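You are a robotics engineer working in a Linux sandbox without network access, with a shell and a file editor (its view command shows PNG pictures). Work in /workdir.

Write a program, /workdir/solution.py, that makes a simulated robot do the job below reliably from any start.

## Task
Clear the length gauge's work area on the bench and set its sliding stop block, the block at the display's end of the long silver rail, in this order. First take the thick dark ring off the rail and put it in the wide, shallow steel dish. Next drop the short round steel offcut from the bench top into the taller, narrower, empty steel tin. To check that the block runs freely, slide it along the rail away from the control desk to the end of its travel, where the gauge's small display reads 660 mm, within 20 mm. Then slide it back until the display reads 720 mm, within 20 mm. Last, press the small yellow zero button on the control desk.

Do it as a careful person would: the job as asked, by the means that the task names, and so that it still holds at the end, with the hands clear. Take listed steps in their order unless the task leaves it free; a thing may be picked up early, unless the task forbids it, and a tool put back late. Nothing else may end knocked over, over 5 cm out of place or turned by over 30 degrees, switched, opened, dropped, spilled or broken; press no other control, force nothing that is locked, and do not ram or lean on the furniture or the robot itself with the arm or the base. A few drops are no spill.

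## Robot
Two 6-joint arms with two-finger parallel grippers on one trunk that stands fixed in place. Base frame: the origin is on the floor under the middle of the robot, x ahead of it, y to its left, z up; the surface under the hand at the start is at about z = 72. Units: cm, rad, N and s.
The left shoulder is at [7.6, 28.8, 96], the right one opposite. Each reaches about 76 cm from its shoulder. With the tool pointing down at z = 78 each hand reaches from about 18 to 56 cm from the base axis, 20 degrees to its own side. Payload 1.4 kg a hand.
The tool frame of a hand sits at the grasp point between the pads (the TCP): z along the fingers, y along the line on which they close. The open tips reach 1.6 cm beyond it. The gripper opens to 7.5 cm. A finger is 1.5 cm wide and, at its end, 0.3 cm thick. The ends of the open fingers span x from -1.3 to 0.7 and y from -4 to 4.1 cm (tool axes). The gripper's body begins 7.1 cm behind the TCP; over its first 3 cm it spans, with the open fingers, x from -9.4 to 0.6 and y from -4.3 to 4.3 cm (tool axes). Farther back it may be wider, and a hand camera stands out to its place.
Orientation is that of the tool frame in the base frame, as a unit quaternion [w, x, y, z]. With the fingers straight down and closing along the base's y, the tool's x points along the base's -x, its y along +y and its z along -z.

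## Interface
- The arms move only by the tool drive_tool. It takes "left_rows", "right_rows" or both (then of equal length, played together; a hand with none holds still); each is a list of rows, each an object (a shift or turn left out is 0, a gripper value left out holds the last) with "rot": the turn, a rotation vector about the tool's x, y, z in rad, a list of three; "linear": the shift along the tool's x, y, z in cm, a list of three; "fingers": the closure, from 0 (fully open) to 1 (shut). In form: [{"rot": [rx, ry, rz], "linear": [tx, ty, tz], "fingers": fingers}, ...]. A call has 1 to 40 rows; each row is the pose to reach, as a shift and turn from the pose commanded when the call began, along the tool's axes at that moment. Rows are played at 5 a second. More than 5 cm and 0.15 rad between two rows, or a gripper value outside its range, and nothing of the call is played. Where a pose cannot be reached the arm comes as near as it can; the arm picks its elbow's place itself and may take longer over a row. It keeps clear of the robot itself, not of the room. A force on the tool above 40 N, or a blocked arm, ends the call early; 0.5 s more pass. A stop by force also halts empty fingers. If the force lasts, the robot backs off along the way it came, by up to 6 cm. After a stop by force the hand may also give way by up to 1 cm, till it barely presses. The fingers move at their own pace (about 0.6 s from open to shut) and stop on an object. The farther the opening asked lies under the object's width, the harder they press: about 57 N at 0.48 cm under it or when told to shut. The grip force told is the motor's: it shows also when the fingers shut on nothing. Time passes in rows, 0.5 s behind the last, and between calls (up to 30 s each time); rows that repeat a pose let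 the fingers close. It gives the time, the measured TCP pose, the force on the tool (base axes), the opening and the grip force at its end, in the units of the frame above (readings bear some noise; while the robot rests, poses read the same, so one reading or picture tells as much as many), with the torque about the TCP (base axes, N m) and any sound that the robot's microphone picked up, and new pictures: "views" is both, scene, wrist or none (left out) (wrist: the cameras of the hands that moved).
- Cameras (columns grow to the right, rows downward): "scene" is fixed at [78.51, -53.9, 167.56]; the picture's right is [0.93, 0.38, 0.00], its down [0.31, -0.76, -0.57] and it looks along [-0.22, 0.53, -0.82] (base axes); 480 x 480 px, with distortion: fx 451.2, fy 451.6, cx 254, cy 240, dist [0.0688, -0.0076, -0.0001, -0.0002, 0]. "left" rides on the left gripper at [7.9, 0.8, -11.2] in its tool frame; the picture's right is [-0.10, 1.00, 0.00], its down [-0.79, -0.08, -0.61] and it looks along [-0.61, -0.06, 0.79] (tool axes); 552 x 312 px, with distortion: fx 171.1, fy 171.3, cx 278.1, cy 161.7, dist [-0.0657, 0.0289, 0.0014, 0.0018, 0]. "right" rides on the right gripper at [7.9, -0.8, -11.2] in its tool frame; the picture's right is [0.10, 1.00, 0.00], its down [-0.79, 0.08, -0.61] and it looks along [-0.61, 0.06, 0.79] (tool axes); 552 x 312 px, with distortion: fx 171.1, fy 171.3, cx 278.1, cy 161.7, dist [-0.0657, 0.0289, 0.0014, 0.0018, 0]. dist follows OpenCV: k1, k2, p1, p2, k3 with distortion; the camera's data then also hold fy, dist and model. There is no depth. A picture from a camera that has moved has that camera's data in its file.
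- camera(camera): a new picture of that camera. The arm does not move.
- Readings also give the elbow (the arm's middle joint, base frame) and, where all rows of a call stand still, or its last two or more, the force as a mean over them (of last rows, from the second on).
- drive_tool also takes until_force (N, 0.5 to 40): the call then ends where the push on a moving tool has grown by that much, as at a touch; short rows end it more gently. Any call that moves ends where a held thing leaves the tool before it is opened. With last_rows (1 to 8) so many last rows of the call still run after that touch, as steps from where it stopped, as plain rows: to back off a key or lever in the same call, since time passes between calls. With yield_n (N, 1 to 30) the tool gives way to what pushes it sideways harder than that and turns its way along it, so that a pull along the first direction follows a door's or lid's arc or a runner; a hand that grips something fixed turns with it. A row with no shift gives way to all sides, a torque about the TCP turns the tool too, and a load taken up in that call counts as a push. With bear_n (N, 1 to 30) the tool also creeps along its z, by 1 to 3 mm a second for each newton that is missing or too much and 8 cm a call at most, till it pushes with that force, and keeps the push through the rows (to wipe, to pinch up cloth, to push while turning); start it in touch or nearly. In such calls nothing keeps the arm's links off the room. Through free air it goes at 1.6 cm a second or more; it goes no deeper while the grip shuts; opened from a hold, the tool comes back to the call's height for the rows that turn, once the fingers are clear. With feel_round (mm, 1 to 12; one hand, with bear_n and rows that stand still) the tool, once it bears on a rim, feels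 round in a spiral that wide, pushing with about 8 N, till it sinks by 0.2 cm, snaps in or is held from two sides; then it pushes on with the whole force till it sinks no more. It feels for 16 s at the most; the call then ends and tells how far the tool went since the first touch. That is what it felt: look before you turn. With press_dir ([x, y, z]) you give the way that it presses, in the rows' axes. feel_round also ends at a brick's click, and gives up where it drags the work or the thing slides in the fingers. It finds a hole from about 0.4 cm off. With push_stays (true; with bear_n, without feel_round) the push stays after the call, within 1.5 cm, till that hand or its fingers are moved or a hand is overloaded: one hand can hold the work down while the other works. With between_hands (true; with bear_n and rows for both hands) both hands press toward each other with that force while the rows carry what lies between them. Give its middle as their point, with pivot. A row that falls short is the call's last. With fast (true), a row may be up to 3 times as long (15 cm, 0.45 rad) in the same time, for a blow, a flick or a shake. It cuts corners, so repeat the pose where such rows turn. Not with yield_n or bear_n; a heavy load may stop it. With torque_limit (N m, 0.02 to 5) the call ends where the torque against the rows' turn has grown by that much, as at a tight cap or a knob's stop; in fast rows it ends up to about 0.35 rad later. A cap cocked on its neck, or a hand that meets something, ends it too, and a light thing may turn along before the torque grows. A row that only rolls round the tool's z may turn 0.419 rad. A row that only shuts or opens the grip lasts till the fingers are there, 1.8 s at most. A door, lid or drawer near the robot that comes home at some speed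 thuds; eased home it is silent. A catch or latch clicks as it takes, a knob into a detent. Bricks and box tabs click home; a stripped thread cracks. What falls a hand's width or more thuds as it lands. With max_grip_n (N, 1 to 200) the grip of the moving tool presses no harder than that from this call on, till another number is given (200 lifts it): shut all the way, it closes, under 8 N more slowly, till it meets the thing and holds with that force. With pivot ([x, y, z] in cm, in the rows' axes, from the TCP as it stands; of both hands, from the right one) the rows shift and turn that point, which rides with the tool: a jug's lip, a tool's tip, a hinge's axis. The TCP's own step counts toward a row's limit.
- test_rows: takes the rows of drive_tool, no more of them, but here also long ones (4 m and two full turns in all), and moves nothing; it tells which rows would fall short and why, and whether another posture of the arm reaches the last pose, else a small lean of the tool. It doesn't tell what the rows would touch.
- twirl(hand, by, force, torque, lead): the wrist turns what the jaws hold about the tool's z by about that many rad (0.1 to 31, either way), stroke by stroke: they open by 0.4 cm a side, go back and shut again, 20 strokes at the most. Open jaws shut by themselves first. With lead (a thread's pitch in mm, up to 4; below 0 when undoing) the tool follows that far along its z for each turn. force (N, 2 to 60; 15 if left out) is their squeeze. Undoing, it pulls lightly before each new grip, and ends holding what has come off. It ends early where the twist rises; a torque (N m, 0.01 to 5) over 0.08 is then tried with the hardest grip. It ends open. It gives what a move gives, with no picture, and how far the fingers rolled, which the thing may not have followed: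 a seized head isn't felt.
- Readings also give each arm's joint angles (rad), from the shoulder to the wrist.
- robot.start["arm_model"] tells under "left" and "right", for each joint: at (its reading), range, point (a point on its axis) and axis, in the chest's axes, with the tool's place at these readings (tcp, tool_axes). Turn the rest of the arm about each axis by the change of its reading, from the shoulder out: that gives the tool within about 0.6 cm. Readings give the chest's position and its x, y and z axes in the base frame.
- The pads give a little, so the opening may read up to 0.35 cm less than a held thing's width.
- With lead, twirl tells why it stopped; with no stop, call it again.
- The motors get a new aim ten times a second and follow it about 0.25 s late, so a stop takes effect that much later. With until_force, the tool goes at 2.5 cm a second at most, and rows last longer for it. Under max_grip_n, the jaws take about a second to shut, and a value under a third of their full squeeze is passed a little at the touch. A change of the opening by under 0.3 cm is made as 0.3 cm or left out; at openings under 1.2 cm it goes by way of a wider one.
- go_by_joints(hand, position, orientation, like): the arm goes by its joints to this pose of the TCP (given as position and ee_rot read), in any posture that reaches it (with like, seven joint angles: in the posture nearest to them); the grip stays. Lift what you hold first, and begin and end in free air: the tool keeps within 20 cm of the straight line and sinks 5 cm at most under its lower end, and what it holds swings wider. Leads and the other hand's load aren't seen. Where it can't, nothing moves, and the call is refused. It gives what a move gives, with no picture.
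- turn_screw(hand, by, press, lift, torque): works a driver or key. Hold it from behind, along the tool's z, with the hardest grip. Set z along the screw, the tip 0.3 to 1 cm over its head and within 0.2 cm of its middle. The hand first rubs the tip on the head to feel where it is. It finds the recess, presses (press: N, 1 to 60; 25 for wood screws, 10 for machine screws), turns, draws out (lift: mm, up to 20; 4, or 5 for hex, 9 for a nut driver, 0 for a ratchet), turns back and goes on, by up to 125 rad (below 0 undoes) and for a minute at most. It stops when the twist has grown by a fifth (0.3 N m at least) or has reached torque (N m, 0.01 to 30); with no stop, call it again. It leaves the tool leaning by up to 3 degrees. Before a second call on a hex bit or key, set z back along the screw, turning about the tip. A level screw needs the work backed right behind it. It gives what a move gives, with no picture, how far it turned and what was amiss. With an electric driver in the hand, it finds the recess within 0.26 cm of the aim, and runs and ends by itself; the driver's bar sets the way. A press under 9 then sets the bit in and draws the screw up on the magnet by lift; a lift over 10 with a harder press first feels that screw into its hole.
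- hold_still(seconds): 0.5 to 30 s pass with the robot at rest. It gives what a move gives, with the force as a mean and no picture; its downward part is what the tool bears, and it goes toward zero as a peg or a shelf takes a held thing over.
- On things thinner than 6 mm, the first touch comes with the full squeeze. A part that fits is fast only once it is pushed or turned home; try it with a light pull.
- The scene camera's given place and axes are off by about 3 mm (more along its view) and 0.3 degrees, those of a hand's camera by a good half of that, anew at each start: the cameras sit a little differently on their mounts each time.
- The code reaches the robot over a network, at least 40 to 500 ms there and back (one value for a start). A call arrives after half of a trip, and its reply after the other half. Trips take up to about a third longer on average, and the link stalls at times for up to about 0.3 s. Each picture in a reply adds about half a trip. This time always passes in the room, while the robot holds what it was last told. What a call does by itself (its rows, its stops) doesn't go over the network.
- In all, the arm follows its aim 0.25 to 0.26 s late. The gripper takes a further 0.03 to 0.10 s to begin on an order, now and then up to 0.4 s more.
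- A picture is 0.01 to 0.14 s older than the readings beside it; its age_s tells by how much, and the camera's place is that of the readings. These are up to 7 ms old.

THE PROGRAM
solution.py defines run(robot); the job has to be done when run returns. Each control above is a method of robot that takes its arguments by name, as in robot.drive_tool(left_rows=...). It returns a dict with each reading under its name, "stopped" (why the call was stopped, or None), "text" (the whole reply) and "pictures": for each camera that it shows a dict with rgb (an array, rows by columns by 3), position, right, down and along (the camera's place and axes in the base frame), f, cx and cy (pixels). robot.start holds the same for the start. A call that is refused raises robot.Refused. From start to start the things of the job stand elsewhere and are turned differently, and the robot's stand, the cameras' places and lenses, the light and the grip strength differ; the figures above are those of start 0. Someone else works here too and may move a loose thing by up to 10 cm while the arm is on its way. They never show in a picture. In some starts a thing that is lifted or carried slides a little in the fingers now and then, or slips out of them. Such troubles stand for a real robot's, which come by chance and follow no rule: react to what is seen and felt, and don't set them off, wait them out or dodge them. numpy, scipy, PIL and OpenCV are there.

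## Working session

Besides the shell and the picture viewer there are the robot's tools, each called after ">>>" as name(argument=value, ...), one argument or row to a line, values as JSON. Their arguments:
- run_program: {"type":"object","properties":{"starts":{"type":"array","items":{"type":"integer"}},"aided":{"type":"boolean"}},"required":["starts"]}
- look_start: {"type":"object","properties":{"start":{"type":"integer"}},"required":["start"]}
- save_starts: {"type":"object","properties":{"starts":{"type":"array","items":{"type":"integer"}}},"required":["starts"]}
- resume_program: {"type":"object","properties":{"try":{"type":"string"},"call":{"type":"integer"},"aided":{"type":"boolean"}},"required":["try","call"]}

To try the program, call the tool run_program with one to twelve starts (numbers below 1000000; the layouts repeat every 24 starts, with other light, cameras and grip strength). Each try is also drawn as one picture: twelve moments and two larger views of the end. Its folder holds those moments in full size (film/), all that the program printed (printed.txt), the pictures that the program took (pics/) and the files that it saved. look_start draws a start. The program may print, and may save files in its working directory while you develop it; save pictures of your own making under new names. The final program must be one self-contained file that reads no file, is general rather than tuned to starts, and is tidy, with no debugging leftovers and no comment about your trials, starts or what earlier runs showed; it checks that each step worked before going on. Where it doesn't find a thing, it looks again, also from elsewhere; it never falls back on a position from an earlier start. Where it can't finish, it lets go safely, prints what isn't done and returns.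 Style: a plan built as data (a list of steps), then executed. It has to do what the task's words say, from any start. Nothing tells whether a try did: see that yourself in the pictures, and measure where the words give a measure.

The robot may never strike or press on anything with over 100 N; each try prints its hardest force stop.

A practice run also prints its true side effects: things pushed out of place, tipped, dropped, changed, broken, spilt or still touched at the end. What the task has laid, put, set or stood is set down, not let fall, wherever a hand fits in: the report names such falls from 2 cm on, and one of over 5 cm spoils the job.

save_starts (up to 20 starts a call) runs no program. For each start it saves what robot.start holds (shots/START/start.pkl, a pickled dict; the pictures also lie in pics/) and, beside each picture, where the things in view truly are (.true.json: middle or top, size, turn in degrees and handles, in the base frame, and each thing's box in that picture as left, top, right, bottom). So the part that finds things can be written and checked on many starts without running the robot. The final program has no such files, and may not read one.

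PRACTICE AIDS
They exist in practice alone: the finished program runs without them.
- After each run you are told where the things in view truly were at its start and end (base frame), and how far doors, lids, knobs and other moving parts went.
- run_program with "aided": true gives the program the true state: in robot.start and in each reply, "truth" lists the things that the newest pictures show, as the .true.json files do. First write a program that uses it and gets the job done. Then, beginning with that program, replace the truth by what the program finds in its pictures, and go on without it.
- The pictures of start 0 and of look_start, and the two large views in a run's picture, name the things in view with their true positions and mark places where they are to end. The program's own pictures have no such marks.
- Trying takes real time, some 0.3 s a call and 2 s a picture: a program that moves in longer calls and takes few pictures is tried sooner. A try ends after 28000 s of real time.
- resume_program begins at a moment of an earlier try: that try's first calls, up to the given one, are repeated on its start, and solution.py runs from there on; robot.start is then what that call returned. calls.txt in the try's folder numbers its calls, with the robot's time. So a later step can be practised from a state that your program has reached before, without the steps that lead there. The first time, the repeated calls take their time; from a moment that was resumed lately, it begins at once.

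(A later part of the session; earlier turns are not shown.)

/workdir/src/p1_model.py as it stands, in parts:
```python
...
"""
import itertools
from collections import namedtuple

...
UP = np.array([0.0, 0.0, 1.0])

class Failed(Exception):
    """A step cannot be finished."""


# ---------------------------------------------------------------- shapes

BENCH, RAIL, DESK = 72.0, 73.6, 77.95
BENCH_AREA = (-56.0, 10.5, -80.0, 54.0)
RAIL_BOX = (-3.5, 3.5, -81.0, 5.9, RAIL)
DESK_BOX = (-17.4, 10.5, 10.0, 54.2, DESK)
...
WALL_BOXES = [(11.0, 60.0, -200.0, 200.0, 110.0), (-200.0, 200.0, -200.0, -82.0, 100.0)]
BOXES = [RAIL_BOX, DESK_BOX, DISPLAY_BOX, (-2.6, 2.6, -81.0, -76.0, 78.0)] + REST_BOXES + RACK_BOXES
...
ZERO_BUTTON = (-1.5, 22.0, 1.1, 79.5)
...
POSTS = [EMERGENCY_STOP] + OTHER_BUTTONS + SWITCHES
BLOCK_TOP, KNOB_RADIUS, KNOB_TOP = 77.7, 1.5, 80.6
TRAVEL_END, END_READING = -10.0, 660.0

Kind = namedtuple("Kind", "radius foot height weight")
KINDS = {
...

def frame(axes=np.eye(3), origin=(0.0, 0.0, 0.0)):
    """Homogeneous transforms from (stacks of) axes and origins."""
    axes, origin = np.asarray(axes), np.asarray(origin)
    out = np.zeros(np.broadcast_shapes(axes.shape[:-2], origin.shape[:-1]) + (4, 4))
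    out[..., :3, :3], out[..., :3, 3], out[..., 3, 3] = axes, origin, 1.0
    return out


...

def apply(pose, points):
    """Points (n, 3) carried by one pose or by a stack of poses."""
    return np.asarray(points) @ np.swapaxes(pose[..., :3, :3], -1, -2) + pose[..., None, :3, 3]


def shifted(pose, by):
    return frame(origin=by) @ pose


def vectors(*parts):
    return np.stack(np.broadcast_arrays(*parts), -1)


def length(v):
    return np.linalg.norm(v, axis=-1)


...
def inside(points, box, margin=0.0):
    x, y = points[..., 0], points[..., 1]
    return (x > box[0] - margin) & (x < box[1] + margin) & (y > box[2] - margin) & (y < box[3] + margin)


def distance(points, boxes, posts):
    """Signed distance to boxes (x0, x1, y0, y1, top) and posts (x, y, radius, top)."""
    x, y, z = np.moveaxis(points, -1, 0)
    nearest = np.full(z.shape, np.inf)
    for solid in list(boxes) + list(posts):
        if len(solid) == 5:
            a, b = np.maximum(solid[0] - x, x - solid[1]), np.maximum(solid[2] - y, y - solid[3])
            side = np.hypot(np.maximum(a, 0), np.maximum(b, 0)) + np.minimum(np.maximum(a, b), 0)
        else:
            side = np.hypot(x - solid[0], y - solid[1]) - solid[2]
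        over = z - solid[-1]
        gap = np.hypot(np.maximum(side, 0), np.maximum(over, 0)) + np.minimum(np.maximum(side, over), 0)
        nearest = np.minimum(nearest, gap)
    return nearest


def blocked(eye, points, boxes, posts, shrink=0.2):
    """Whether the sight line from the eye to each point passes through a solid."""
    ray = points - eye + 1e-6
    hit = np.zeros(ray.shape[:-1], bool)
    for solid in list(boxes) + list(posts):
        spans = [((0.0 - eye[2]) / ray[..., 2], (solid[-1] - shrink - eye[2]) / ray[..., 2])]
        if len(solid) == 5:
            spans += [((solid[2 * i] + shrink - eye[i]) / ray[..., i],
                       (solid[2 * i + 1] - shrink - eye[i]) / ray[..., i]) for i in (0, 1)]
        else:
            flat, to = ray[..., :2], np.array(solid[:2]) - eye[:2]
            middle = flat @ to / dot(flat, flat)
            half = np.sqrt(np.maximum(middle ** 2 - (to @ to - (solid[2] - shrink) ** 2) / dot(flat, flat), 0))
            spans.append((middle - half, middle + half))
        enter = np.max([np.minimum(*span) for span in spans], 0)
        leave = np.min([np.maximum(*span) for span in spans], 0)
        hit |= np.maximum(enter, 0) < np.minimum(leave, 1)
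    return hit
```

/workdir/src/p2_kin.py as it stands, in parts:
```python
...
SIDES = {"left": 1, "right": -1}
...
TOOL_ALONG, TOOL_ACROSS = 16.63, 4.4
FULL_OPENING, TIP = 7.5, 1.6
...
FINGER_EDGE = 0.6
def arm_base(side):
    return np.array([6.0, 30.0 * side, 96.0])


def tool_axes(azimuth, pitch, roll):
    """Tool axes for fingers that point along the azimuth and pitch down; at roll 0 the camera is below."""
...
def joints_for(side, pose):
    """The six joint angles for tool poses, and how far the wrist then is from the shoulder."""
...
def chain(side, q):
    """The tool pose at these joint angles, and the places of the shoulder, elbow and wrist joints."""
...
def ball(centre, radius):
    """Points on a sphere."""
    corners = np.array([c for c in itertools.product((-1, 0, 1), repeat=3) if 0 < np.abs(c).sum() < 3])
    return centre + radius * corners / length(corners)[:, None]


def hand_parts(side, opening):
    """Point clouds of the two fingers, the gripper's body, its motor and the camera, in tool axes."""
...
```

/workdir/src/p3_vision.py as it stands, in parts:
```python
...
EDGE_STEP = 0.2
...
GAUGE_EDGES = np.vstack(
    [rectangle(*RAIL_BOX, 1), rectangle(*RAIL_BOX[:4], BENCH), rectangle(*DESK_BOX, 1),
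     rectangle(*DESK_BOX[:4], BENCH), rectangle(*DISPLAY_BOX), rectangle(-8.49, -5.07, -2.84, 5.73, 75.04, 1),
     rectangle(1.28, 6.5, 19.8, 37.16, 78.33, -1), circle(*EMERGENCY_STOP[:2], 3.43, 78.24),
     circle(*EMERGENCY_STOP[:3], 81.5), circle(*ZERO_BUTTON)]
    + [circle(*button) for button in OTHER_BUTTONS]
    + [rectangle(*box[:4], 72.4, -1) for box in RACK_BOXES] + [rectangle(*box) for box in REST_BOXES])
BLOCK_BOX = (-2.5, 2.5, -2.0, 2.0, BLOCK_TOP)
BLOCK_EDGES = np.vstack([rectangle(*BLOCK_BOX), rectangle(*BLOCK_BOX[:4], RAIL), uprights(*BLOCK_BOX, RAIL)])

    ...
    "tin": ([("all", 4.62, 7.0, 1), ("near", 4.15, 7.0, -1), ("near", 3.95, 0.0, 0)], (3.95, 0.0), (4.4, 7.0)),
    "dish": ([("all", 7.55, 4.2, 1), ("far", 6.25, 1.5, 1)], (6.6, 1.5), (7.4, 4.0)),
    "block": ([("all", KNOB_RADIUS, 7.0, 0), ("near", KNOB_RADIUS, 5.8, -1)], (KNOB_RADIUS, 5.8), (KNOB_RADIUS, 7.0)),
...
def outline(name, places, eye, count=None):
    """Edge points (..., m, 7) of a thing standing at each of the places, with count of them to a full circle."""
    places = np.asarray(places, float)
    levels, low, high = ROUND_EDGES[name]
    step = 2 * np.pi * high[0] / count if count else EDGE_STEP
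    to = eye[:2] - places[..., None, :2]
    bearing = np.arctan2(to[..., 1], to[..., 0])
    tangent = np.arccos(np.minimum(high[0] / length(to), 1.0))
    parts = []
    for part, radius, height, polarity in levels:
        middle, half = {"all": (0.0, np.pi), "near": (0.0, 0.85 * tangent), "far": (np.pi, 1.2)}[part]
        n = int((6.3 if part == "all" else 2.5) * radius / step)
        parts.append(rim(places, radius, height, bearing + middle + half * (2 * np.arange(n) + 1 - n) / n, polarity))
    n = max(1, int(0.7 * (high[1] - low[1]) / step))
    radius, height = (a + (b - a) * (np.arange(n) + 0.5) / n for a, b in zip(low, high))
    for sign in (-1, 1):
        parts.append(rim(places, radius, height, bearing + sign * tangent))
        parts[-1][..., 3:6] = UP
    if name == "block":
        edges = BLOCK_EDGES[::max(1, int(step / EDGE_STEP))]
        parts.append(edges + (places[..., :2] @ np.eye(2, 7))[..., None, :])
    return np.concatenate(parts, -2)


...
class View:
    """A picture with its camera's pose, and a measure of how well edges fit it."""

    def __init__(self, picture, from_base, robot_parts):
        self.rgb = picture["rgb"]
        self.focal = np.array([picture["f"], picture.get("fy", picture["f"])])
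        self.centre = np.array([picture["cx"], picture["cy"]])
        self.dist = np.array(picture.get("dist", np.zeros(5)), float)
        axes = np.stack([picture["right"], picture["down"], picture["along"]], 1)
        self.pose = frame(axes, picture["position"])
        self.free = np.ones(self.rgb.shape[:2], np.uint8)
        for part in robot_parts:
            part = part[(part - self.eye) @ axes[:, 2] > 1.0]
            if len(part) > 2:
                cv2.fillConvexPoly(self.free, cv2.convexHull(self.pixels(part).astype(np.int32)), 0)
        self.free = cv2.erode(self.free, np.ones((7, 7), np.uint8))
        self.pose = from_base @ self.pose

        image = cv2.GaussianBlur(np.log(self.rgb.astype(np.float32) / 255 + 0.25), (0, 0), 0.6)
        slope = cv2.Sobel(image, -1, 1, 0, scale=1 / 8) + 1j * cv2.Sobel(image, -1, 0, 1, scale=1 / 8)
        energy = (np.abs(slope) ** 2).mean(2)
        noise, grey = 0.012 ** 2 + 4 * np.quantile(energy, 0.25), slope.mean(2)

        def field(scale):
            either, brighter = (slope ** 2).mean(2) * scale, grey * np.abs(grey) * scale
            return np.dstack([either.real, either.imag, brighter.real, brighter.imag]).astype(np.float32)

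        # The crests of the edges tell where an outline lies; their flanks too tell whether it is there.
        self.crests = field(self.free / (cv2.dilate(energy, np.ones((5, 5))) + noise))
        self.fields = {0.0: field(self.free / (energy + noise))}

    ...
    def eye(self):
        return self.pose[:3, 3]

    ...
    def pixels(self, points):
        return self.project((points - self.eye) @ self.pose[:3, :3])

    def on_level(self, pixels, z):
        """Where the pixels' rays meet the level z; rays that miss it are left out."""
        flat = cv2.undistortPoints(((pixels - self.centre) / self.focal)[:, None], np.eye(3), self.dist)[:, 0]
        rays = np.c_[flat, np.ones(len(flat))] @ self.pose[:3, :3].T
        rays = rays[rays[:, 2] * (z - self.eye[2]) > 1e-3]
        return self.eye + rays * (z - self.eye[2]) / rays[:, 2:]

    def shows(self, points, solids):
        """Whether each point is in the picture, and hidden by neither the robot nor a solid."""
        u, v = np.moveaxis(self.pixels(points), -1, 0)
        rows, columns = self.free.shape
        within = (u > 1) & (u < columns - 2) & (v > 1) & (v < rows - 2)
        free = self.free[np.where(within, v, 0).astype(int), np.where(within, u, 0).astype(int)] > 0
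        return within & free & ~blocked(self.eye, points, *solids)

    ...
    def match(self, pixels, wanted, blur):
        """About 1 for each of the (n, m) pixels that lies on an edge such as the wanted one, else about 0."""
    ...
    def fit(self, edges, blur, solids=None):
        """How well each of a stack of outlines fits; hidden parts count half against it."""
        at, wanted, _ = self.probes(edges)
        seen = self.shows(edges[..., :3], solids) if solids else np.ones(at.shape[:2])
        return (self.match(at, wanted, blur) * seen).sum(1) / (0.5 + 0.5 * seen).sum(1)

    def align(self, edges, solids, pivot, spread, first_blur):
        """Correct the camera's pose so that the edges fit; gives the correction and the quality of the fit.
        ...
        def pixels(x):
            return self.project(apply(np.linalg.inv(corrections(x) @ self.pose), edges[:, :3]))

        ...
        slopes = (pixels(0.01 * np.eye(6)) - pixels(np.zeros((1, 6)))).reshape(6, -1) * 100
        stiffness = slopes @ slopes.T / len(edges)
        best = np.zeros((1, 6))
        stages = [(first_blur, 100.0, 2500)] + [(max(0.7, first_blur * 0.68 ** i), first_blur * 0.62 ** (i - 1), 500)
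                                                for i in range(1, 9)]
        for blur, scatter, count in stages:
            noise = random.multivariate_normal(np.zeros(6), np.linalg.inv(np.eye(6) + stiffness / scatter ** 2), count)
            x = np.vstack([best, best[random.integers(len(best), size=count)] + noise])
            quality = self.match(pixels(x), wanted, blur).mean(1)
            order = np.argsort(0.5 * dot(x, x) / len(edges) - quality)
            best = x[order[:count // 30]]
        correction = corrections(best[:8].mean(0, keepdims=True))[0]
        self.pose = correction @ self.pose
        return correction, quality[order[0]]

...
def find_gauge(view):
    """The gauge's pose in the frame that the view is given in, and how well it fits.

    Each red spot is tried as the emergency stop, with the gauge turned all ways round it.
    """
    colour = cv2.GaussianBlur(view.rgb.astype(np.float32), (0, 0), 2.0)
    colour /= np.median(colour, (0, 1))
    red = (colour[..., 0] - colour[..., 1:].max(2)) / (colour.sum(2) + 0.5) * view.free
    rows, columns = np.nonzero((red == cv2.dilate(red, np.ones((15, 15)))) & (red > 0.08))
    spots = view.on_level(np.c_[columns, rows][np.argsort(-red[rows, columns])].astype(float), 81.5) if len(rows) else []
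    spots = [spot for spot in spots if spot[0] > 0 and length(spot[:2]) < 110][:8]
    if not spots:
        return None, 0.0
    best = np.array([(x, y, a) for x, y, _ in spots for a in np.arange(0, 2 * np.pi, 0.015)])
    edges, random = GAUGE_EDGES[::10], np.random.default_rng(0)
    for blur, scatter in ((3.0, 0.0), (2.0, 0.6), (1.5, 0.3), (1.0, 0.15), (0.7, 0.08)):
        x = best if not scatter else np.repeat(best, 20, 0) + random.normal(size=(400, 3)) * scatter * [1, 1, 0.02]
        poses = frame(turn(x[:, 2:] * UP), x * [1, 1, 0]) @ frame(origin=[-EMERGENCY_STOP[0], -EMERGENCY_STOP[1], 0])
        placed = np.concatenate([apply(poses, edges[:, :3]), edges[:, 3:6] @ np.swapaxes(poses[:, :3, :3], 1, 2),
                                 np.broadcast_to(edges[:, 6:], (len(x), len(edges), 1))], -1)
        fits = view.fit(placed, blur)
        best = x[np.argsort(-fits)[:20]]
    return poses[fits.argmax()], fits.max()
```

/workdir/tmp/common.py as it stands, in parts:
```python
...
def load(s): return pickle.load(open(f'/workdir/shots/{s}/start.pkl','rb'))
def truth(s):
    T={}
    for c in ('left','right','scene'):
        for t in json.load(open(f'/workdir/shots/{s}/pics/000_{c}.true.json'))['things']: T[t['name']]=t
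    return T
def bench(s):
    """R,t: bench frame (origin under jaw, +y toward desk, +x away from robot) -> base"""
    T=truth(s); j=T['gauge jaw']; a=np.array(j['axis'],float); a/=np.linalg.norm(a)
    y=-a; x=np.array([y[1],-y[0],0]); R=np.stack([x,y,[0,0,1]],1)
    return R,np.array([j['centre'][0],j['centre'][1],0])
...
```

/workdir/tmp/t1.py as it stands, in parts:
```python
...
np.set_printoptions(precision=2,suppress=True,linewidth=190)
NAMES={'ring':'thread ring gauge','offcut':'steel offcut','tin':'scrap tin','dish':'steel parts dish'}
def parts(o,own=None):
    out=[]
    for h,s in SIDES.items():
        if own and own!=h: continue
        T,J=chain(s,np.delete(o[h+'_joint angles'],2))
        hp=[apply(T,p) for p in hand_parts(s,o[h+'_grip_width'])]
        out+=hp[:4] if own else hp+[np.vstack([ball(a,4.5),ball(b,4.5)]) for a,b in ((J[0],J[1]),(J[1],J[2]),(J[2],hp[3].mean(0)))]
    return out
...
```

```bash
cd /workdir/src; python - <<'EOF'
s=open('p3_vision.py').read()
s=s.replace('''"dish": ([("all", 7.55, 4.2, 1), ("far", 6.25, 1.5, 1)]''','''"dish": ([("all", 7.5, 4.2, 0), ("far", 6.25, 1.5, 0)]''')
s=s.replace('''            quality = self.match(pixels(x), wanted, blur).mean(1)
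            order = np.argsort(0.5 * dot(x, x) / len(edges) - quality)
            best = x[order[:count // 30]]
''','''            cost = 0.5 * dot(x, x) - self.match(pixels(x), wanted, blur).sum(1)
            best = x[np.argsort(cost)[:count // 30]]
''').replace("        return correction, quality[order[0]]","        return correction, self.fit(edges[None], 0.0)[0]")
open('p3_vision.py','w').write(s)
EOF
cd ../tmp; cat > t4.py <<'EOF'
from t1 import *
import pickle
def draw(V,edges,solids,k=1):
    im=cv2.resize(V.rgb[:,:,::-1].copy(),None,fx=k,fy=k,interpolation=cv2.INTER_CUBIC)
    im[cv2.resize(V.free,None,fx=k,fy=k)==0,0]=120
    e=edges[V.shows(edges[:,:3],solids)]
    for u,v in ((V.pixels(e[::2,:3])+.5)*k-.5).round().astype(int): im[v,u]=(0,0,255)
    return im
if __name__=='__main__':
  ims=[]
  for run in sys.argv[1:]:
    s=int(run.split('start')[1]);L=pickle.load(open(f'../runs/{run}/log.pkl','rb'));R,t=common.bench(s);Gi=np.linalg.inv(frame(R,t));T=common.truth(s)
    for i,(n,k,o) in enumerate(L):
        for x in o.get('truth',[]): T[x['name']]=x
        for c,p in o.get('pictures',{}).items():
            if c=='scene' or i==0: continue
            if c+'_position' not in o: o={**last,**o}
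            V=View(p,Gi,parts(o,c));read=Gi@chain(SIDES[c],np.delete(o[c+'_joint angles'],2))[0]
            pl={n:apply(Gi,[T[m]['centre']])[0]-KINDS[n].height/2*UP for n,m in NAMES.items()}
            pl['block']=np.array([0,-T['gauge jaw']['now'],RAIL])
            E=np.vstack([GAUGE_EDGES]+[outline(n,q,V.eye) for n,q in pl.items()])
            y=pl['block'][1];sol=(BOXES+[(-2.5,2.5,y-2,y+2,77.7)],POSTS)
            t0=time.time();X,q=V.align(E,sol,read[:3,3],np.array([.045]*3+[.6]*3),5.)
            D=np.linalg.inv(read)@X@read
            print(run,i,c,'q%.2f'%q,'rot',np.degrees(Rotation.from_matrix(D[:3,:3]).as_rotvec()).round(1),'t',X[:3,:3]@read[:3,3]+X[:3,3]-read[:3,3],read[:3,3].round(0),'%.1fs'%(time.time()-t0))
            ims.append(draw(V,E,sol))
        if 'left_position' in o: last=o
  pickle.dump(ims,open('ims.pkl','wb'))
EOF
python t4.py 003_start0 004_start0 005_start4 005_start21
```

```text
003_start0 2 right q0.76 rot [ 0.4 -0.1 -1.8] t [ 0.28 -0.24 -0.32] [ -5. -42.  82.] 0.3s
003_start0 30 right q0.78 rot [ 0.5  0.3 -1.7] t [ 0.16 -0.2  -0.22] [ -3. -42.  79.] 0.2s
003_start0 31 right q0.78 rot [ 0.2  0.6 -1.8] t [ 0.2  -0.32 -0.24] [ -1. -42.  78.] 0.2s
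003_start0 33 right q0.76 rot [-0.6  0.6 -2.5] t [ 0.42 -0.47 -0.  ] [-19. -34.  86.] 0.2s
003_start0 34 left q0.71 rot [-0.3  3.2  1.6] t [ 0.16 -0.03 -0.09] [-23.  21.  92.] 0.2s
003_start0 35 left q0.76 rot [-0.5  3.7  1.3] t [ 0.11  0.42 -0.62] [-15.  16.  90.] 0.2s
003_start0 36 left q0.73 rot [-0.6  3.7  1.5] t [ 0.25  0.44 -0.84] [-9. 13. 88.] 0.2s
003_start0 37 left q0.77 rot [-0.6  3.7  1.7] t [ 0.4   0.56 -1.06] [-7.  5. 86.] 0.2s
003_start0 38 left q0.82 rot [3.2 0.5 1.7] t [ 0.42  0.21 -1.12] [-5.  5. 87.] 0.2s
003_start0 39 left q0.75 rot [-2.8 -0.3  2.2] t [-0.02  0.15 -1.52] [-5.  5. 85.] 0.2s
003_start0 40 left q0.82 rot [2.8 0.6 2.2] t [ 0.68 -0.38 -0.53] [-3. 19. 84.] 0.2s
003_start0 41 left q0.87 rot [-3.7 -0.2  2.1] t [-0.02 -0.13 -1.41] [-3. 19. 84.] 0.2s
003_start0 42 left q0.74 rot [-0.3  2.8  1.6] t [ 0.53  0.79 -0.16] [-28.   1.  84.] 0.2s
004_start0 2 left q0.70 rot [-3.   3.1  1.1] t [ 0.72  0.54 -1.43] [-5.  2. 86.] 0.2s
004_start0 3 left q0.60 rot [-2.   2.5  1.8] t [ 0.64  0.58 -1.49] [-2.  1. 83.] 0.2s
004_start0 4 left q0.52 rot [-2.   2.8  1.8] t [ 0.7   0.54 -1.55] [-0.  0. 81.] 0.2s
004_start0 5 left q0.55 rot [-2.4  2.9  1.7] t [ 0.59  0.4  -1.57] [-1.  0. 81.] 0.2s
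004_start0 20 left q0.59 rot [1.1 3.1 3.3] t [ 0.81  1.25 -1.63] [ 0. -9. 81.] 0.2s
004_start0 33 left q0.53 rot [-2.4  3.1  2. ] t [ 0.5   0.28 -1.71] [-0.  1. 81.] 0.2s
004_start0 36 left q0.85 rot [-4.5 -0.1  1.8] t [ 0.33 -0.18 -1.17] [-5. 26. 90.] 0.1s
004_start0 37 left q0.81 rot [-4.4 -0.1  1.8] t [ 0.19 -0.2  -1.2 ] [-4. 26. 86.] 0.1s
004_start0 41 left q0.77 rot [-4.4 -0.1  1.7] t [ 0.21 -0.21 -1.23] [-3. 26. 85.] 0.1s
004_start0 45 left q0.82 rot [-4.1 -0.1  1.4] t [ 0.12 -0.27 -1.29] [-3. 26. 83.] 0.1s
004_start0 49 left q0.75 rot [-5.2 -0.6  1.5] t [-0.18 -0.34 -0.86] [-3. 26. 81.] 0.1s
005_start4 2 left q0.84 rot [-2.8 -0.2  3.3] t [-0.29 -0.46 -1.11] [-3. 22. 86.] 0.1s
005_start4 5 left q0.77 rot [-2.9 -0.   3.1] t [-0.35 -0.45 -1.14] [-2. 22. 82.] 0.1s
005_start4 9 left q0.78 rot [-2.8  0.1  2.9] t [-0.31 -0.33 -1.02] [-2. 22. 81.] 0.1s
005_start4 12 left q0.77 rot [-2.6  0.2  2.9] t [-0.26 -0.44 -0.89] [-2. 22. 81.] 0.1s
005_start4 23 right q0.83 rot [-1.8 -0.3  1.9] t [-0.07 -0.31  0.1 ] [ -0. -36.  79.] 0.2s
005_start4 27 right q0.87 rot [-0.6  0.7  2.4] t [-0.01  0.45  0.14] [  1. -36.  76.] 0.2s
005_start4 28 right q0.89 rot [-1.4  0.6  2.1] t [ 0.02 -0.07  0.09] [  1. -36.  76.] 0.2s
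005_start4 29 right q0.81 rot [-2.  -0.7  1.8] t [ 0.14  0.3  -0.29] [ -2. -37.  79.] 0.2s
005_start4 30 right q0.71 rot [-2.  -0.5  2. ] t [-0.22 -0.4   0.25] [-26. -37.  84.] 0.2s
005_start4 36 right q0.69 rot [-2.2  0.2  1.6] t [ 0.27 -0.61  0.59] [-25. -37.  75.] 0.1s
005_start4 37 right q0.76 rot [-1.8 -0.3  2. ] t [-0.44 -0.35  0.53] [-25. -37.  75.] 0.2s
005_start4 38 right q0.78 rot [-1.7 -0.7  2.1] t [-0.3  -0.27  0.28] [-25. -37.  82.] 0.2s
005_start21 2 left q0.88 rot [ 1.4 -0.7  1.5] t [-0.41 -0.36  0.61] [-3. 22. 86.] 0.1s
005_start21 5 left q0.83 rot [ 1.4 -0.4  1.2] t [-0.49 -0.33  0.54] [-2. 22. 83.] 0.1s
005_start21 9 left q0.84 rot [ 1.6 -0.3  1. ] t [-0.45 -0.26  0.57] [-2. 22. 80.] 0.1s
005_start21 12 left q0.83 rot [ 1.7 -0.3  1. ] t [-0.39 -0.31  0.63] [-2. 22. 80.] 0.1s
005_start21 23 right q0.81 rot [-0.1  0.9 -1.2] t [ 0.02  0.22 -0.3 ] [ -1. -38.  79.] 0.2s
005_start21 27 right q0.84 rot [ 0.3  1.8 -1. ] t [ 0.11  0.01 -0.27] [  0. -38.  76.] 0.2s
005_start21 28 right q0.86 rot [ 0.8  2.  -0.7] t [ 0.03  0.36 -0.25] [  0. -38.  76.] 0.2s
005_start21 29 right q0.80 rot [ 0.1  0.2 -1.1] t [ 0.41 -0.41 -0.79] [ -3. -38.  80.] 0.2s
005_start21 30 right q0.68 rot [-0.6  0.9 -1.5] t [-0.09 -0.23  0.33] [-26. -38.  84.] 0.2s
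005_start21 37 right q0.71 rot [-0.5  0.9 -1.5] t [-0.19 -0.17  0.58] [-24. -39.  74.] 0.2s
005_start21 38 right q0.74 rot [-0.2  0.7 -1.2] t [-0.58  0.05  0.38] [-24. -39.  74.] 0.2s
005_start21 39 right q0.76 rot [-0.3  0.5 -1.3] t [-0.23  0.1   0.26] [-25. -38.  80.] 0.2s
```

```bash
cd /workdir/tmp; python -c "
import common,pickle
o=common.load(0);print(o.keys());print([(j['range']) for j in o['arm_model']['left']['joints']] if 'joints' in o['arm_model']['left'] else o['arm_model']['left']);print([(j['range']) for j in o['arm_model']['right']['joints']])
L=pickle.load(open('../runs/005_start4/log.pkl','rb'))
for n,k,r in L:
    if 'click' in r.get('text',''): print(r.keys()); print(r['text'][:900])
print([ (n,list(r.keys())) for n,k,r in L if n=='camera'][0])
"; sed -n '/def align/,/def find_gauge/p' ../src/p3_vision.py
```

```text
dict_keys(['stopped', 'text', 'time_s', 'left_position', 'left_ee_rot', 'left_force', 'left_wrist_torque', 'left_grip_width', 'left_grip_force', 'left_joint angles', 'left_elbow', 'right_position', 'right_ee_rot', 'right_force', 'right_wrist_torque', 'right_grip_width', 'right_grip_force', 'right_joint angles', 'right_elbow', 'chest position', 'chest axes', 'pictures', 'arm_model'])
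{'at': [0.6737, 0.10105, 0.0, 1.53868, 1.4961, 1.57603, 0.67021], 'range': [[-2.58309, 3.01942], [-1.53589, 2.05949], [0.0, 0.0], [0.03491, 3.05433], [-1.53589, 1.53589], [0.03491, 3.10669], [-2.05949, 2.05949]], 'point': [[6.0, 30.0, -4.09], [7.56, 28.75, 0.0], [7.56, 28.75, 0.0], [9.64, 27.09, 26.27], [29.07, 11.58, 30.56], [32.19, 9.1, 23.19], [29.13, 11.56, 19.63]], 'axis': [[0.0, 0.0, -1.0], [0.6239, 0.7815, 0.0], [0.0, 0.0, 0.0], [0.6239, 0.7815, 0.0], [0.6239, 0.7815, 0.0], [0.7815, -0.6239, 0.0058], [-0.0077, -0.0004, 1.0]], 'slides': [False, False, False, False, False, False, False], 'tcp': [24.83, 11.58, 6.5], 'tool_axes': [[-1.0, 0.0034, -0.0077], [0.0034, 1.0, 0.0005], [0.0077, 0.0004, -1.0]]}
    def align(self, edges, solids, pivot, spread, first_blur):
        """Correct the camera's pose so that the edges fit; gives the correction and the quality of the fit.

        The correction turns about the pivot; spread is its expected size (three turns, three shifts).
        """
        def corrections(x):
            axes = turn(x[:, :3] * spread[:3])
            return frame(axes, pivot - axes @ pivot + x[:, 3:] * spread[3:])

        def pixels(x):
            return self.project(apply(np.linalg.inv(corrections(x) @ self.pose), edges[:, :3]))

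        random = np.random.default_rng(0)
        edges = edges[self.shows(edges[:, :3], solids)]
        if len(edges) < 20:
            return np.eye(4), 0.0
        run = np.cumsum(np.minimum(self.probes(edges)[2] * EDGE_STEP, 4.0))
        edges = edges[np.unique(np.searchsorted(run, np.arange(0, run[-1], max(3.0, run[-1] / 400))))]
        wanted = self.probes(edges)[1]
        slopes = (pixels(0.01 * np.eye(6)) - pixels(np.zeros((1, 6)))).reshape(6, -1) * 100
        stiffness = slopes @ slopes.T / len(edges)
        best = np.zeros((1, 6))
        stages = [(first_blur, 100.0, 2500)] + [(max(0.7, first_blur * 0.68 ** i), first_blur * 0.62 ** (i - 1), 500)
                                                for i in range(1, 9)]
        for blur, scatter, count in stages:
            noise = random.multivariate_normal(np.zeros(6), np.linalg.inv(np.eye(6) + stiffness / scatter ** 2), count)
            x = np.vstack([best, best[random.integers(len(best), size=count)] + noise])
            cost = 0.5 * dot(x, x) - self.match(pixels(x), wanted, blur).sum(1)
            best = x[np.argsort(cost)[:count // 30]]
        correction = corrections(best[:8].mean(0, keepdims=True))[0]
        self.pose = correction @ self.pose
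        return correction, self.fit(edges[None], 0.0)[0]

    def search(self, name, levels, allowed, solids):
        """The best place for a thing standing on one of the levels, and how well it fits there."""
        height = KINDS[name].height
        step = 1.5 if name == "offcut" else 2.0
        grid = vectors(*np.meshgrid(*(np.arange(0, n, step) for n in self.free.shape[::-1]))).reshape(-1, 2)
        places = np.vstack([self.on_level(grid, z + height) - height * UP for z in levels])
        places = places[allowed(places)]
        places = places[self.shows(places + height * UP, solids)]
        if not len(places):
            return None, 0.0
        places = places[np.argsort(-self.fit(outline(name, places, self.eye, 18), 0.7 * step))[:4000]]
        places = places[np.argsort(-self.fit(outline(name, places, self.eye, 36), 0.7 * step, solids))]
        peaks = []
        while len(places) and len(peaks) < 25:
            peaks.append(places[0])
            places = places[length(places - places[0]) > 1.0]
        peaks = np.array(peaks)
        around = np.array([(x, y, 0.0) for x in (-1, 0, 1) for y in (-1, 0, 1)])
        for reach, blur in ((0.4, 1.5), (0.25, 1.0), (0.15, 1.0), (0.1, 0.7), (0.05, 0.7)):
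            trials = peaks[:, None] + reach * around
            fits = self.fit(outline(name, trials.reshape(-1, 3), self.eye, 48), blur, solids).reshape(len(peaks), -1)
            peaks = trials[np.arange(len(peaks)), fits.argmax(1)]
        fits = fits.max(1)
        agree = self.fit(outline(name, peaks, self.eye, 48), 0.0, solids)
        self.all = (peaks, fits, agree)
        fits = agree
        self.runner_up, self.second = max([(0, 0)] + [(f, tuple(p[:2].round())) for f, p in zip(fits, peaks) if length(p - peaks[fits.argmax()]) > 2])
        return peaks[fits.argmax()], fits.max()


def find_gauge(view):Traceback (most recent call last):
  File "<string>", line 3, in <module>
    o=common.load(0);print(o.keys());print([(j['range']) for j in o['arm_model']['left']['joints']] if 'joints' in o['arm_model']['left'] else o['arm_model']['left']);print([(j['range']) for j in o['arm_model']['right']['joints']])
                                                                                                                                                                                                    ~~~~~~~~~~~~~~~~~~~~~~~^^^^^^^^^^
KeyError: 'joints'
```

```bash
cd /workdir/tmp; python -c "
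import common,pickle
o=common.load(0);print(o['arm_model']['right']['range'])
L=pickle.load(open('../runs/005_start4/log.pkl','rb'))
for n,k,r in L:
    if 'click' in r.get('text',''): print([k for k in r.keys() if 'left' not in k and 'right' not in k], r.get('heard')); print(r['text'][:200])
print([ (n,list(r.keys())) for n,k,r in L if n=='camera'][0])
import numpy as np
print([(np.array(common.load(s)['arm_model']['left']['point'][0]),common.load(s)['chest position']) for s in (2,9,17,33)])
"
```

```text
[[-2.58309, 3.01942], [-1.53589, 2.05949], [0.0, 0.0], [0.03491, 3.05433], [-1.53589, 1.53589], [0.03491, 3.10669], [-2.05949, 2.05949]]
['stopped', 'text', 'time_s', 'chest position', 'chest axes', 'heard', 'truth', 'pictures'] click
time_s: 9.8
left_position: [70.86, 30.98, 81.48]
left_ee_rot: [-0.212, 0.678, -0.671, 0.212]
left_force: [-0.7, 0.3, 3.0]
left_wrist_torque: [0.09, -0.01, 0.01]
left_grip_width: 0.0
left_grip_force: 3
('camera', ['stopped', 'text', 'taken', 'truth', 'pictures'])
[(array([ 6.  , 30.  , -4.09]), [0.0, -0.01, 96.0]), (array([ 6.  , 30.  , -4.09]), [-0.01, 0.01, 96.0]), (array([ 6.  , 30.  , -4.09]), [0.01, -0.02, 95.99]), (array([ 6.  , 30.  , -4.09]), [-0.0, 0.01, 96.01])]
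```

```bash
cd /workdir/src; python - <<'EOF'
s=open('p3_vision.py').read()
s=s.replace('''    def align(self, edges, solids, pivot, spread, first_blur):''','''    def align(self, edges, pivot, spread, first_blur):''')
s=s.replace('''        edges = edges[self.shows(edges[:, :3], solids)]
        if len(edges) < 20:''','''        if len(edges) < 20:''')
a=s.index('    def search(');b=s.index('def find_gauge')
s=s[:a]+'''    def places_on(self, level, height):
        """Places on a level for things of this height, dense enough to cover the picture."""
        grid = vectors(*np.meshgrid(*(np.arange(0, n, 1.7) for n in self.free.shape[::-1])))
        return self.on_level(grid.reshape(-1, 2), level + height) - height * UP

    def search(self, name, places, solids):
        """The best place for the thing near one of these, and how well it fits there."""
        places = places[self.shows(places + KINDS[name].height * UP, solids)]
        if not len(places):
            return None, 0.0
        places = places[np.argsort(-self.fit(outline(name, places, self.eye, 18), 1.2))[:4000]]
        places = places[np.argsort(-self.fit(outline(name, places, self.eye, 36), 1.2, solids))]
        peaks = []
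        while len(places) and len(peaks) < 25:
            peaks.append(places[0])
            places = places[length(places - places[0]) > 1.0]
        peaks = np.array(peaks)
        around = np.array([(x, y, 0.0) for x in ((0,) if name == "block" else (-1, 0, 1)) for y in (-1, 0, 1)])
        for reach, blur in ((0.4, 1.5), (0.25, 1.2), (0.15, 1.2), (0.1, 0.7), (0.05, 0.7)):
            trials = peaks[:, None] + reach * around
            fits = self.fit(outline(name, trials.reshape(-1, 3), self.eye, 48), blur, solids)
            peaks = trials[np.arange(len(peaks)), fits.reshape(len(peaks), -1).argmax(1)]
        fits = self.fit(outline(name, peaks, self.eye, 48), 0.0, solids)
        return peaks[fits.argmax()], fits.max()


'''+s[b:]
s=s.replace('''        edges = BLOCK_EDGES[::max(1, int(step / EDGE_STEP))]
''','''        edges = BLOCK_EDGES[::max(1, int(step / EDGE_STEP))]
        edges = edges[~blocked(eye - places.reshape(-1, 3).mean(0) * [1, 1, 0], edges[:, :3], [BLOCK_BOX], [])]
''')
s=s.replace('BLOCK_BOX = (-2.5, 2.5, -2.0, 2.0, BLOCK_TOP)\n','')
s=s.replace('''    """The gauge's pose in the frame that the view is given in, and how well it fits.''','''    """The gauge's most likely pose in the frame that the view is given in, or None.''').replace('''    if not spots:
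        return None, 0.0''','''    if not spots:
        return None''').replace("    return poses[fits.argmax()], fits.max()","    return poses[fits.argmax()]")
open('p3_vision.py','w').write(s)

s=open('p1_model.py').read()
s=s.replace('''class Failed(Exception):
    """A step cannot be finished."""
''','''class Failed(Exception):
    """A step cannot be finished."""


class Interrupted(Exception):
    """A move was cut short, or the thing in the hand was lost."""
''')
s=s.replace("BLOCK_TOP, KNOB_RADIUS, KNOB_TOP = 77.7, 1.5, 80.6","BLOCK_BOX = (-2.5, 2.5, -2.0, 2.0, 77.7)\nKNOB_RADIUS, KNOB_MIDDLE = 1.5, 80.0")
a=s.index('Kind = namedtuple');b=s.index('def frame(')
s=s[:a]+'''ROBOT_BEAM = (-20.0, 14.0, -45.0, 45.0, 84.0)  # in the base frame

# weight in N; sure is the least fit of its outline at which a thing counts as seen
Kind = namedtuple("Kind", "radius height weight sure")
KINDS = {
    "dish": Kind(7.55, 4.2, 0.0, 0.45),
    "tin": Kind(4.6, 7.0, 0.0, 0.5),
    "block": Kind(KNOB_RADIUS, 7.0, 0.0, 0.35),
    "ring": Kind(2.58, 2.4, 3.1, 0.55),
    "offcut": Kind(1.05, 1.4, 0.4, 0.6),
}
Vessel = namedtuple("Vessel", "floor inner_radius")
VESSELS = {"dish": Vessel(73.0, 6.3), "tin": Vessel(72.3, 4.15)}


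'''+s[b:]
a=s.index('def distance(');b=s.index('def blocked(')
s=s[:a]+'''def distance(points, boxes, posts, hoops=()):
    """Signed distance to boxes (x0, x1, y0, y1, top), posts (x, y, r, top) and hoops (x, y, r0, r1, top)."""
    x, y, z = np.moveaxis(points, -1, 0)

    def gap(a, b):
        return np.hypot(np.maximum(a, 0), np.maximum(b, 0)) + np.minimum(np.maximum(a, b), 0)

    gaps = itertools.chain(
        (gap(gap(np.maximum(x0 - x, x - x1), np.maximum(y0 - y, y - y1)), z - top) for x0, x1, y0, y1, top in boxes),
        (gap(np.hypot(x - cx, y - cy) - r, z - top) for cx, cy, r, top in posts),
        (gap(np.abs(np.hypot(x - cx, y - cy) - (r0 + r1) / 2) - (r1 - r0) / 2, z - top) for cx, cy, r0, r1, top in hoops))
    return functools.reduce(np.minimum, gaps, np.full(z.shape, 99.0))


'''+s[b:]
s=s.replace('import itertools\n','import functools\nimport itertools\n')
s=s.replace('''def apply(pose''','''def angle_between(a, b):
    """The angle between the axes of (stacks of) poses."""
    return np.arccos(np.clip(((a[..., :3, :3] * b[..., :3, :3]).sum((-1, -2)) - 1) / 2, -1, 1))


def apply(pose''')
open('p1_model.py','w').write(s)
EOF
cat > p4_arm.py <<'EOF'
# ---------------------------------------------------------------- moving an arm

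JOINT_STIFFNESS = np.array([80.0, 80.0, 80.0, 20.0, 20.0, 20.0])  # N m per rad
# How far a joint's aim must lead it against friction, when it turns down and when it turns up.
USUAL_LEAD = np.radians([[-0.15, -1.0, -0.5, -0.35, -0.25, -0.25], [0.15, 0.7, 0.5, 0.35, 0.25, 0.25]])
LEAD_RANGE = np.radians([0.5, 1.2, 1.5, 1.2, 0.8, 0.8])
LONGEST_SPAN = 51.15

# A thing in the hand: its middle and its upright axis, in tool axes.
Held = namedtuple("Held", "name middle up")


class Arm:
    """One soft arm, steered joint by joint with its friction and its load allowed for."""

    def __init__(self, robot, hand):
        self.robot, self.hand, self.side = robot, hand, SIDES[hand]
        self.limits = np.delete(robot.start["arm_model"][hand]["range"], 2, 0)
        self.leads = USUAL_LEAD.copy()
        self.lead = np.zeros(6)
        self.error = np.eye(4)  # the true tool pose is the one read, times this
        self.held = None
        self.heard = ""
        self.read(robot.start)
        self.aim = self.joints

    def read(self, reply):
        self.joints = np.delete(reply[self.hand + "_joint angles"], 2)
        self.opening = reply[self.hand + "_grip_width"]
        self.heard += str(reply.get("heard") or "")

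    @property
    def pose(self):
        return chain(self.side, self.joints)[0]

    @property
    def rest(self):
        """The joint angles at which the arm is clear of the bench, of the other arm and of the scene camera."""
        axes = tool_axes(1.05 * self.side, np.pi / 2, 0.0)
        return joints_for(self.side, frame(axes, arm_base(self.side) - 26.0 * axes[:, 0] + 7.0 * UP))[0]

    def reaches(self, poses):
        """Whether the arm reaches each of the poses, and its span there."""
        q, span = joints_for(self.side, poses)
        within = (q > self.limits[:, 0] + 0.08) & (q < self.limits[:, 1] - 0.08)
        return within.all(-1) & (span < LONGEST_SPAN), span

    def parts(self, whole):
        """Point clouds (base frame) of what hides things from its own camera, or of the whole arm."""
        pose, joints = chain(self.side, self.joints)
        parts = hand_parts(self.side, self.opening)[:5 if whole else 4]
        if self.held:
            parts.append(ball(self.held.middle, 1.15 * KINDS[self.held.name].radius))
        parts = [apply(pose, part) for part in parts]
        joints = np.vstack([joints, apply(pose, [[-TOOL_ACROSS, 0.0, -22.0]])])
        links = [np.vstack([ball(a, r), ball(b, r)]) for a, b, r in zip(joints, joints[1:], (4.5, 4.5, 7.0))]
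        return parts + links if whole else parts

    def give(self, q, force):
        """How far the joints give when the tool exerts this force (N, base axes)."""
        tcp = chain(self.side, q)[0][:3, 3]
        levers = np.array([chain(self.side, q + 1e-4 * e)[0][:3, 3] - tcp for e in np.eye(6)]) * 100
        return levers @ force / JOINT_STIFFNESS

    def jump(self, q):
        """Go by the joints through free air. This also sets the commanded pose afresh."""
        pose = chain(self.side, q)[0]
        self.read(self.robot.go_by_joints(
            hand=self.hand, position=pose[:3, 3].tolist(), like=np.insert(q, 2, 0.0).tolist(),
            orientation=np.roll(Rotation.from_matrix(pose[:3, :3]).as_quat(), 1).tolist()))
        self.aim, self.lead = q, np.zeros(6)

    def drive(self, aims, closure=None):
        back = np.linalg.inv(chain(self.side, self.aim)[0])
        steps = [back @ chain(self.side, q)[0] for q in aims]
        rows = [{"linear": step[:3, 3].tolist(), "rot": Rotation.from_matrix(step[:3, :3]).as_rotvec().tolist()}
                for step in steps]
        if closure is not None:
            rows = [dict(row, fingers=closure) for row in rows]
        reply = self.robot.drive_tool(**{self.hand + "_rows": rows})
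        self.read(reply)
        self.aim = aims[-1]
        lost = self.held and abs(self.opening - 2 * KINDS[self.held.name].radius) > 0.8
        if lost:
            self.held = None
        if reply["stopped"]:
            self.jump(joints_for(self.side, shifted(self.pose, 1.5 * UP))[0])
        if lost or reply["stopped"]:
            raise Interrupted("the thing slipped out of the hand" if lost else reply["stopped"])

    def sweep(self, corners, pace):
        """Lead the aim through these joint angles, by at most pace (cm) a row."""
        aims, start = [], self.aim
        for end in corners:
            poses = np.array([chain(self.side, q)[0] for q in np.linspace(start, end, 9)])
            rows = 8 * max(length(np.diff(poses[:, :3, 3], axis=0)).max() / pace,
                           angle_between(poses[1:], poses[:-1]).max() / 0.11)
            aims += list(np.linspace(start, end, int(rows) + 2)[1:])
            start = end
        for i in range(0, len(aims), 24):
            self.drive(aims[i:i + 24] + [aims[-1]] * (i + 24 >= len(aims)))

    def go(self, goal, pace=1.2, settle=0, learn=True, force=None):
        """Move straight in joint space, then correct up to settle times. Without force, it bears its load."""
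        if force is None:
            force = KINDS[self.held.name].weight * UP if self.held else np.zeros(3)
        tcp = chain(self.side, goal)[0][:3, 3]
        for _ in range(settle + 1):
            way, turning = (goal > self.joints).astype(int), np.abs(goal - self.joints) > 0.002
            self.lead = np.where(turning, self.leads[way, range(6)], self.lead)
            self.sweep([q + self.lead + self.give(q, force) for q in (self.joints, goal)], pace)
            if learn:
                self.leads[way, range(6)] += turning * (goal - self.joints)
                self.leads = np.clip(self.leads, USUAL_LEAD - LEAD_RANGE, USUAL_LEAD + LEAD_RANGE)
            if length(self.pose[:3, 3] - tcp) < 0.25:
                break

    def grip(self, opening):
        self.drive([self.aim] * 4, float(np.clip(1 - opening / FULL_OPENING, 0, 1)))


EOF
cat > p5_cell.py <<'EOF'
# ---------------------------------------------------------------- knowing where things are

SCENE_SPREAD = np.array([0.005] * 3 + [0.35] * 3)
HAND_SPREAD = np.array([0.045] * 3 + [0.6, 0.6, 0.8])
Choice = namedtuple("Choice", "cost poses opening")


class Cell:
    """The robot, and what it knows of the gauge and of the things on the bench."""

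    def __init__(self, robot):
        self.robot = robot
        self.arms = [Arm(robot, hand) for hand in SIDES]
        self.gauge = None  # from the gauge's frame to the base frame
        self.places = {}  # where the foot of each thing was last seen
        self.stowed = set()

    def pose_of(self, arm):
        return np.linalg.inv(self.gauge) @ arm.pose @ arm.error

    def base_of(self, arm):
        return apply(np.linalg.inv(self.gauge), [arm_base(arm.side)])[0]

    def solids(self, *without):
        """Boxes and posts of the gauge and of the things, without the named things."""
        boxes, posts = list(BOXES), list(POSTS)
        for name, (x, y, z) in self.places.items():
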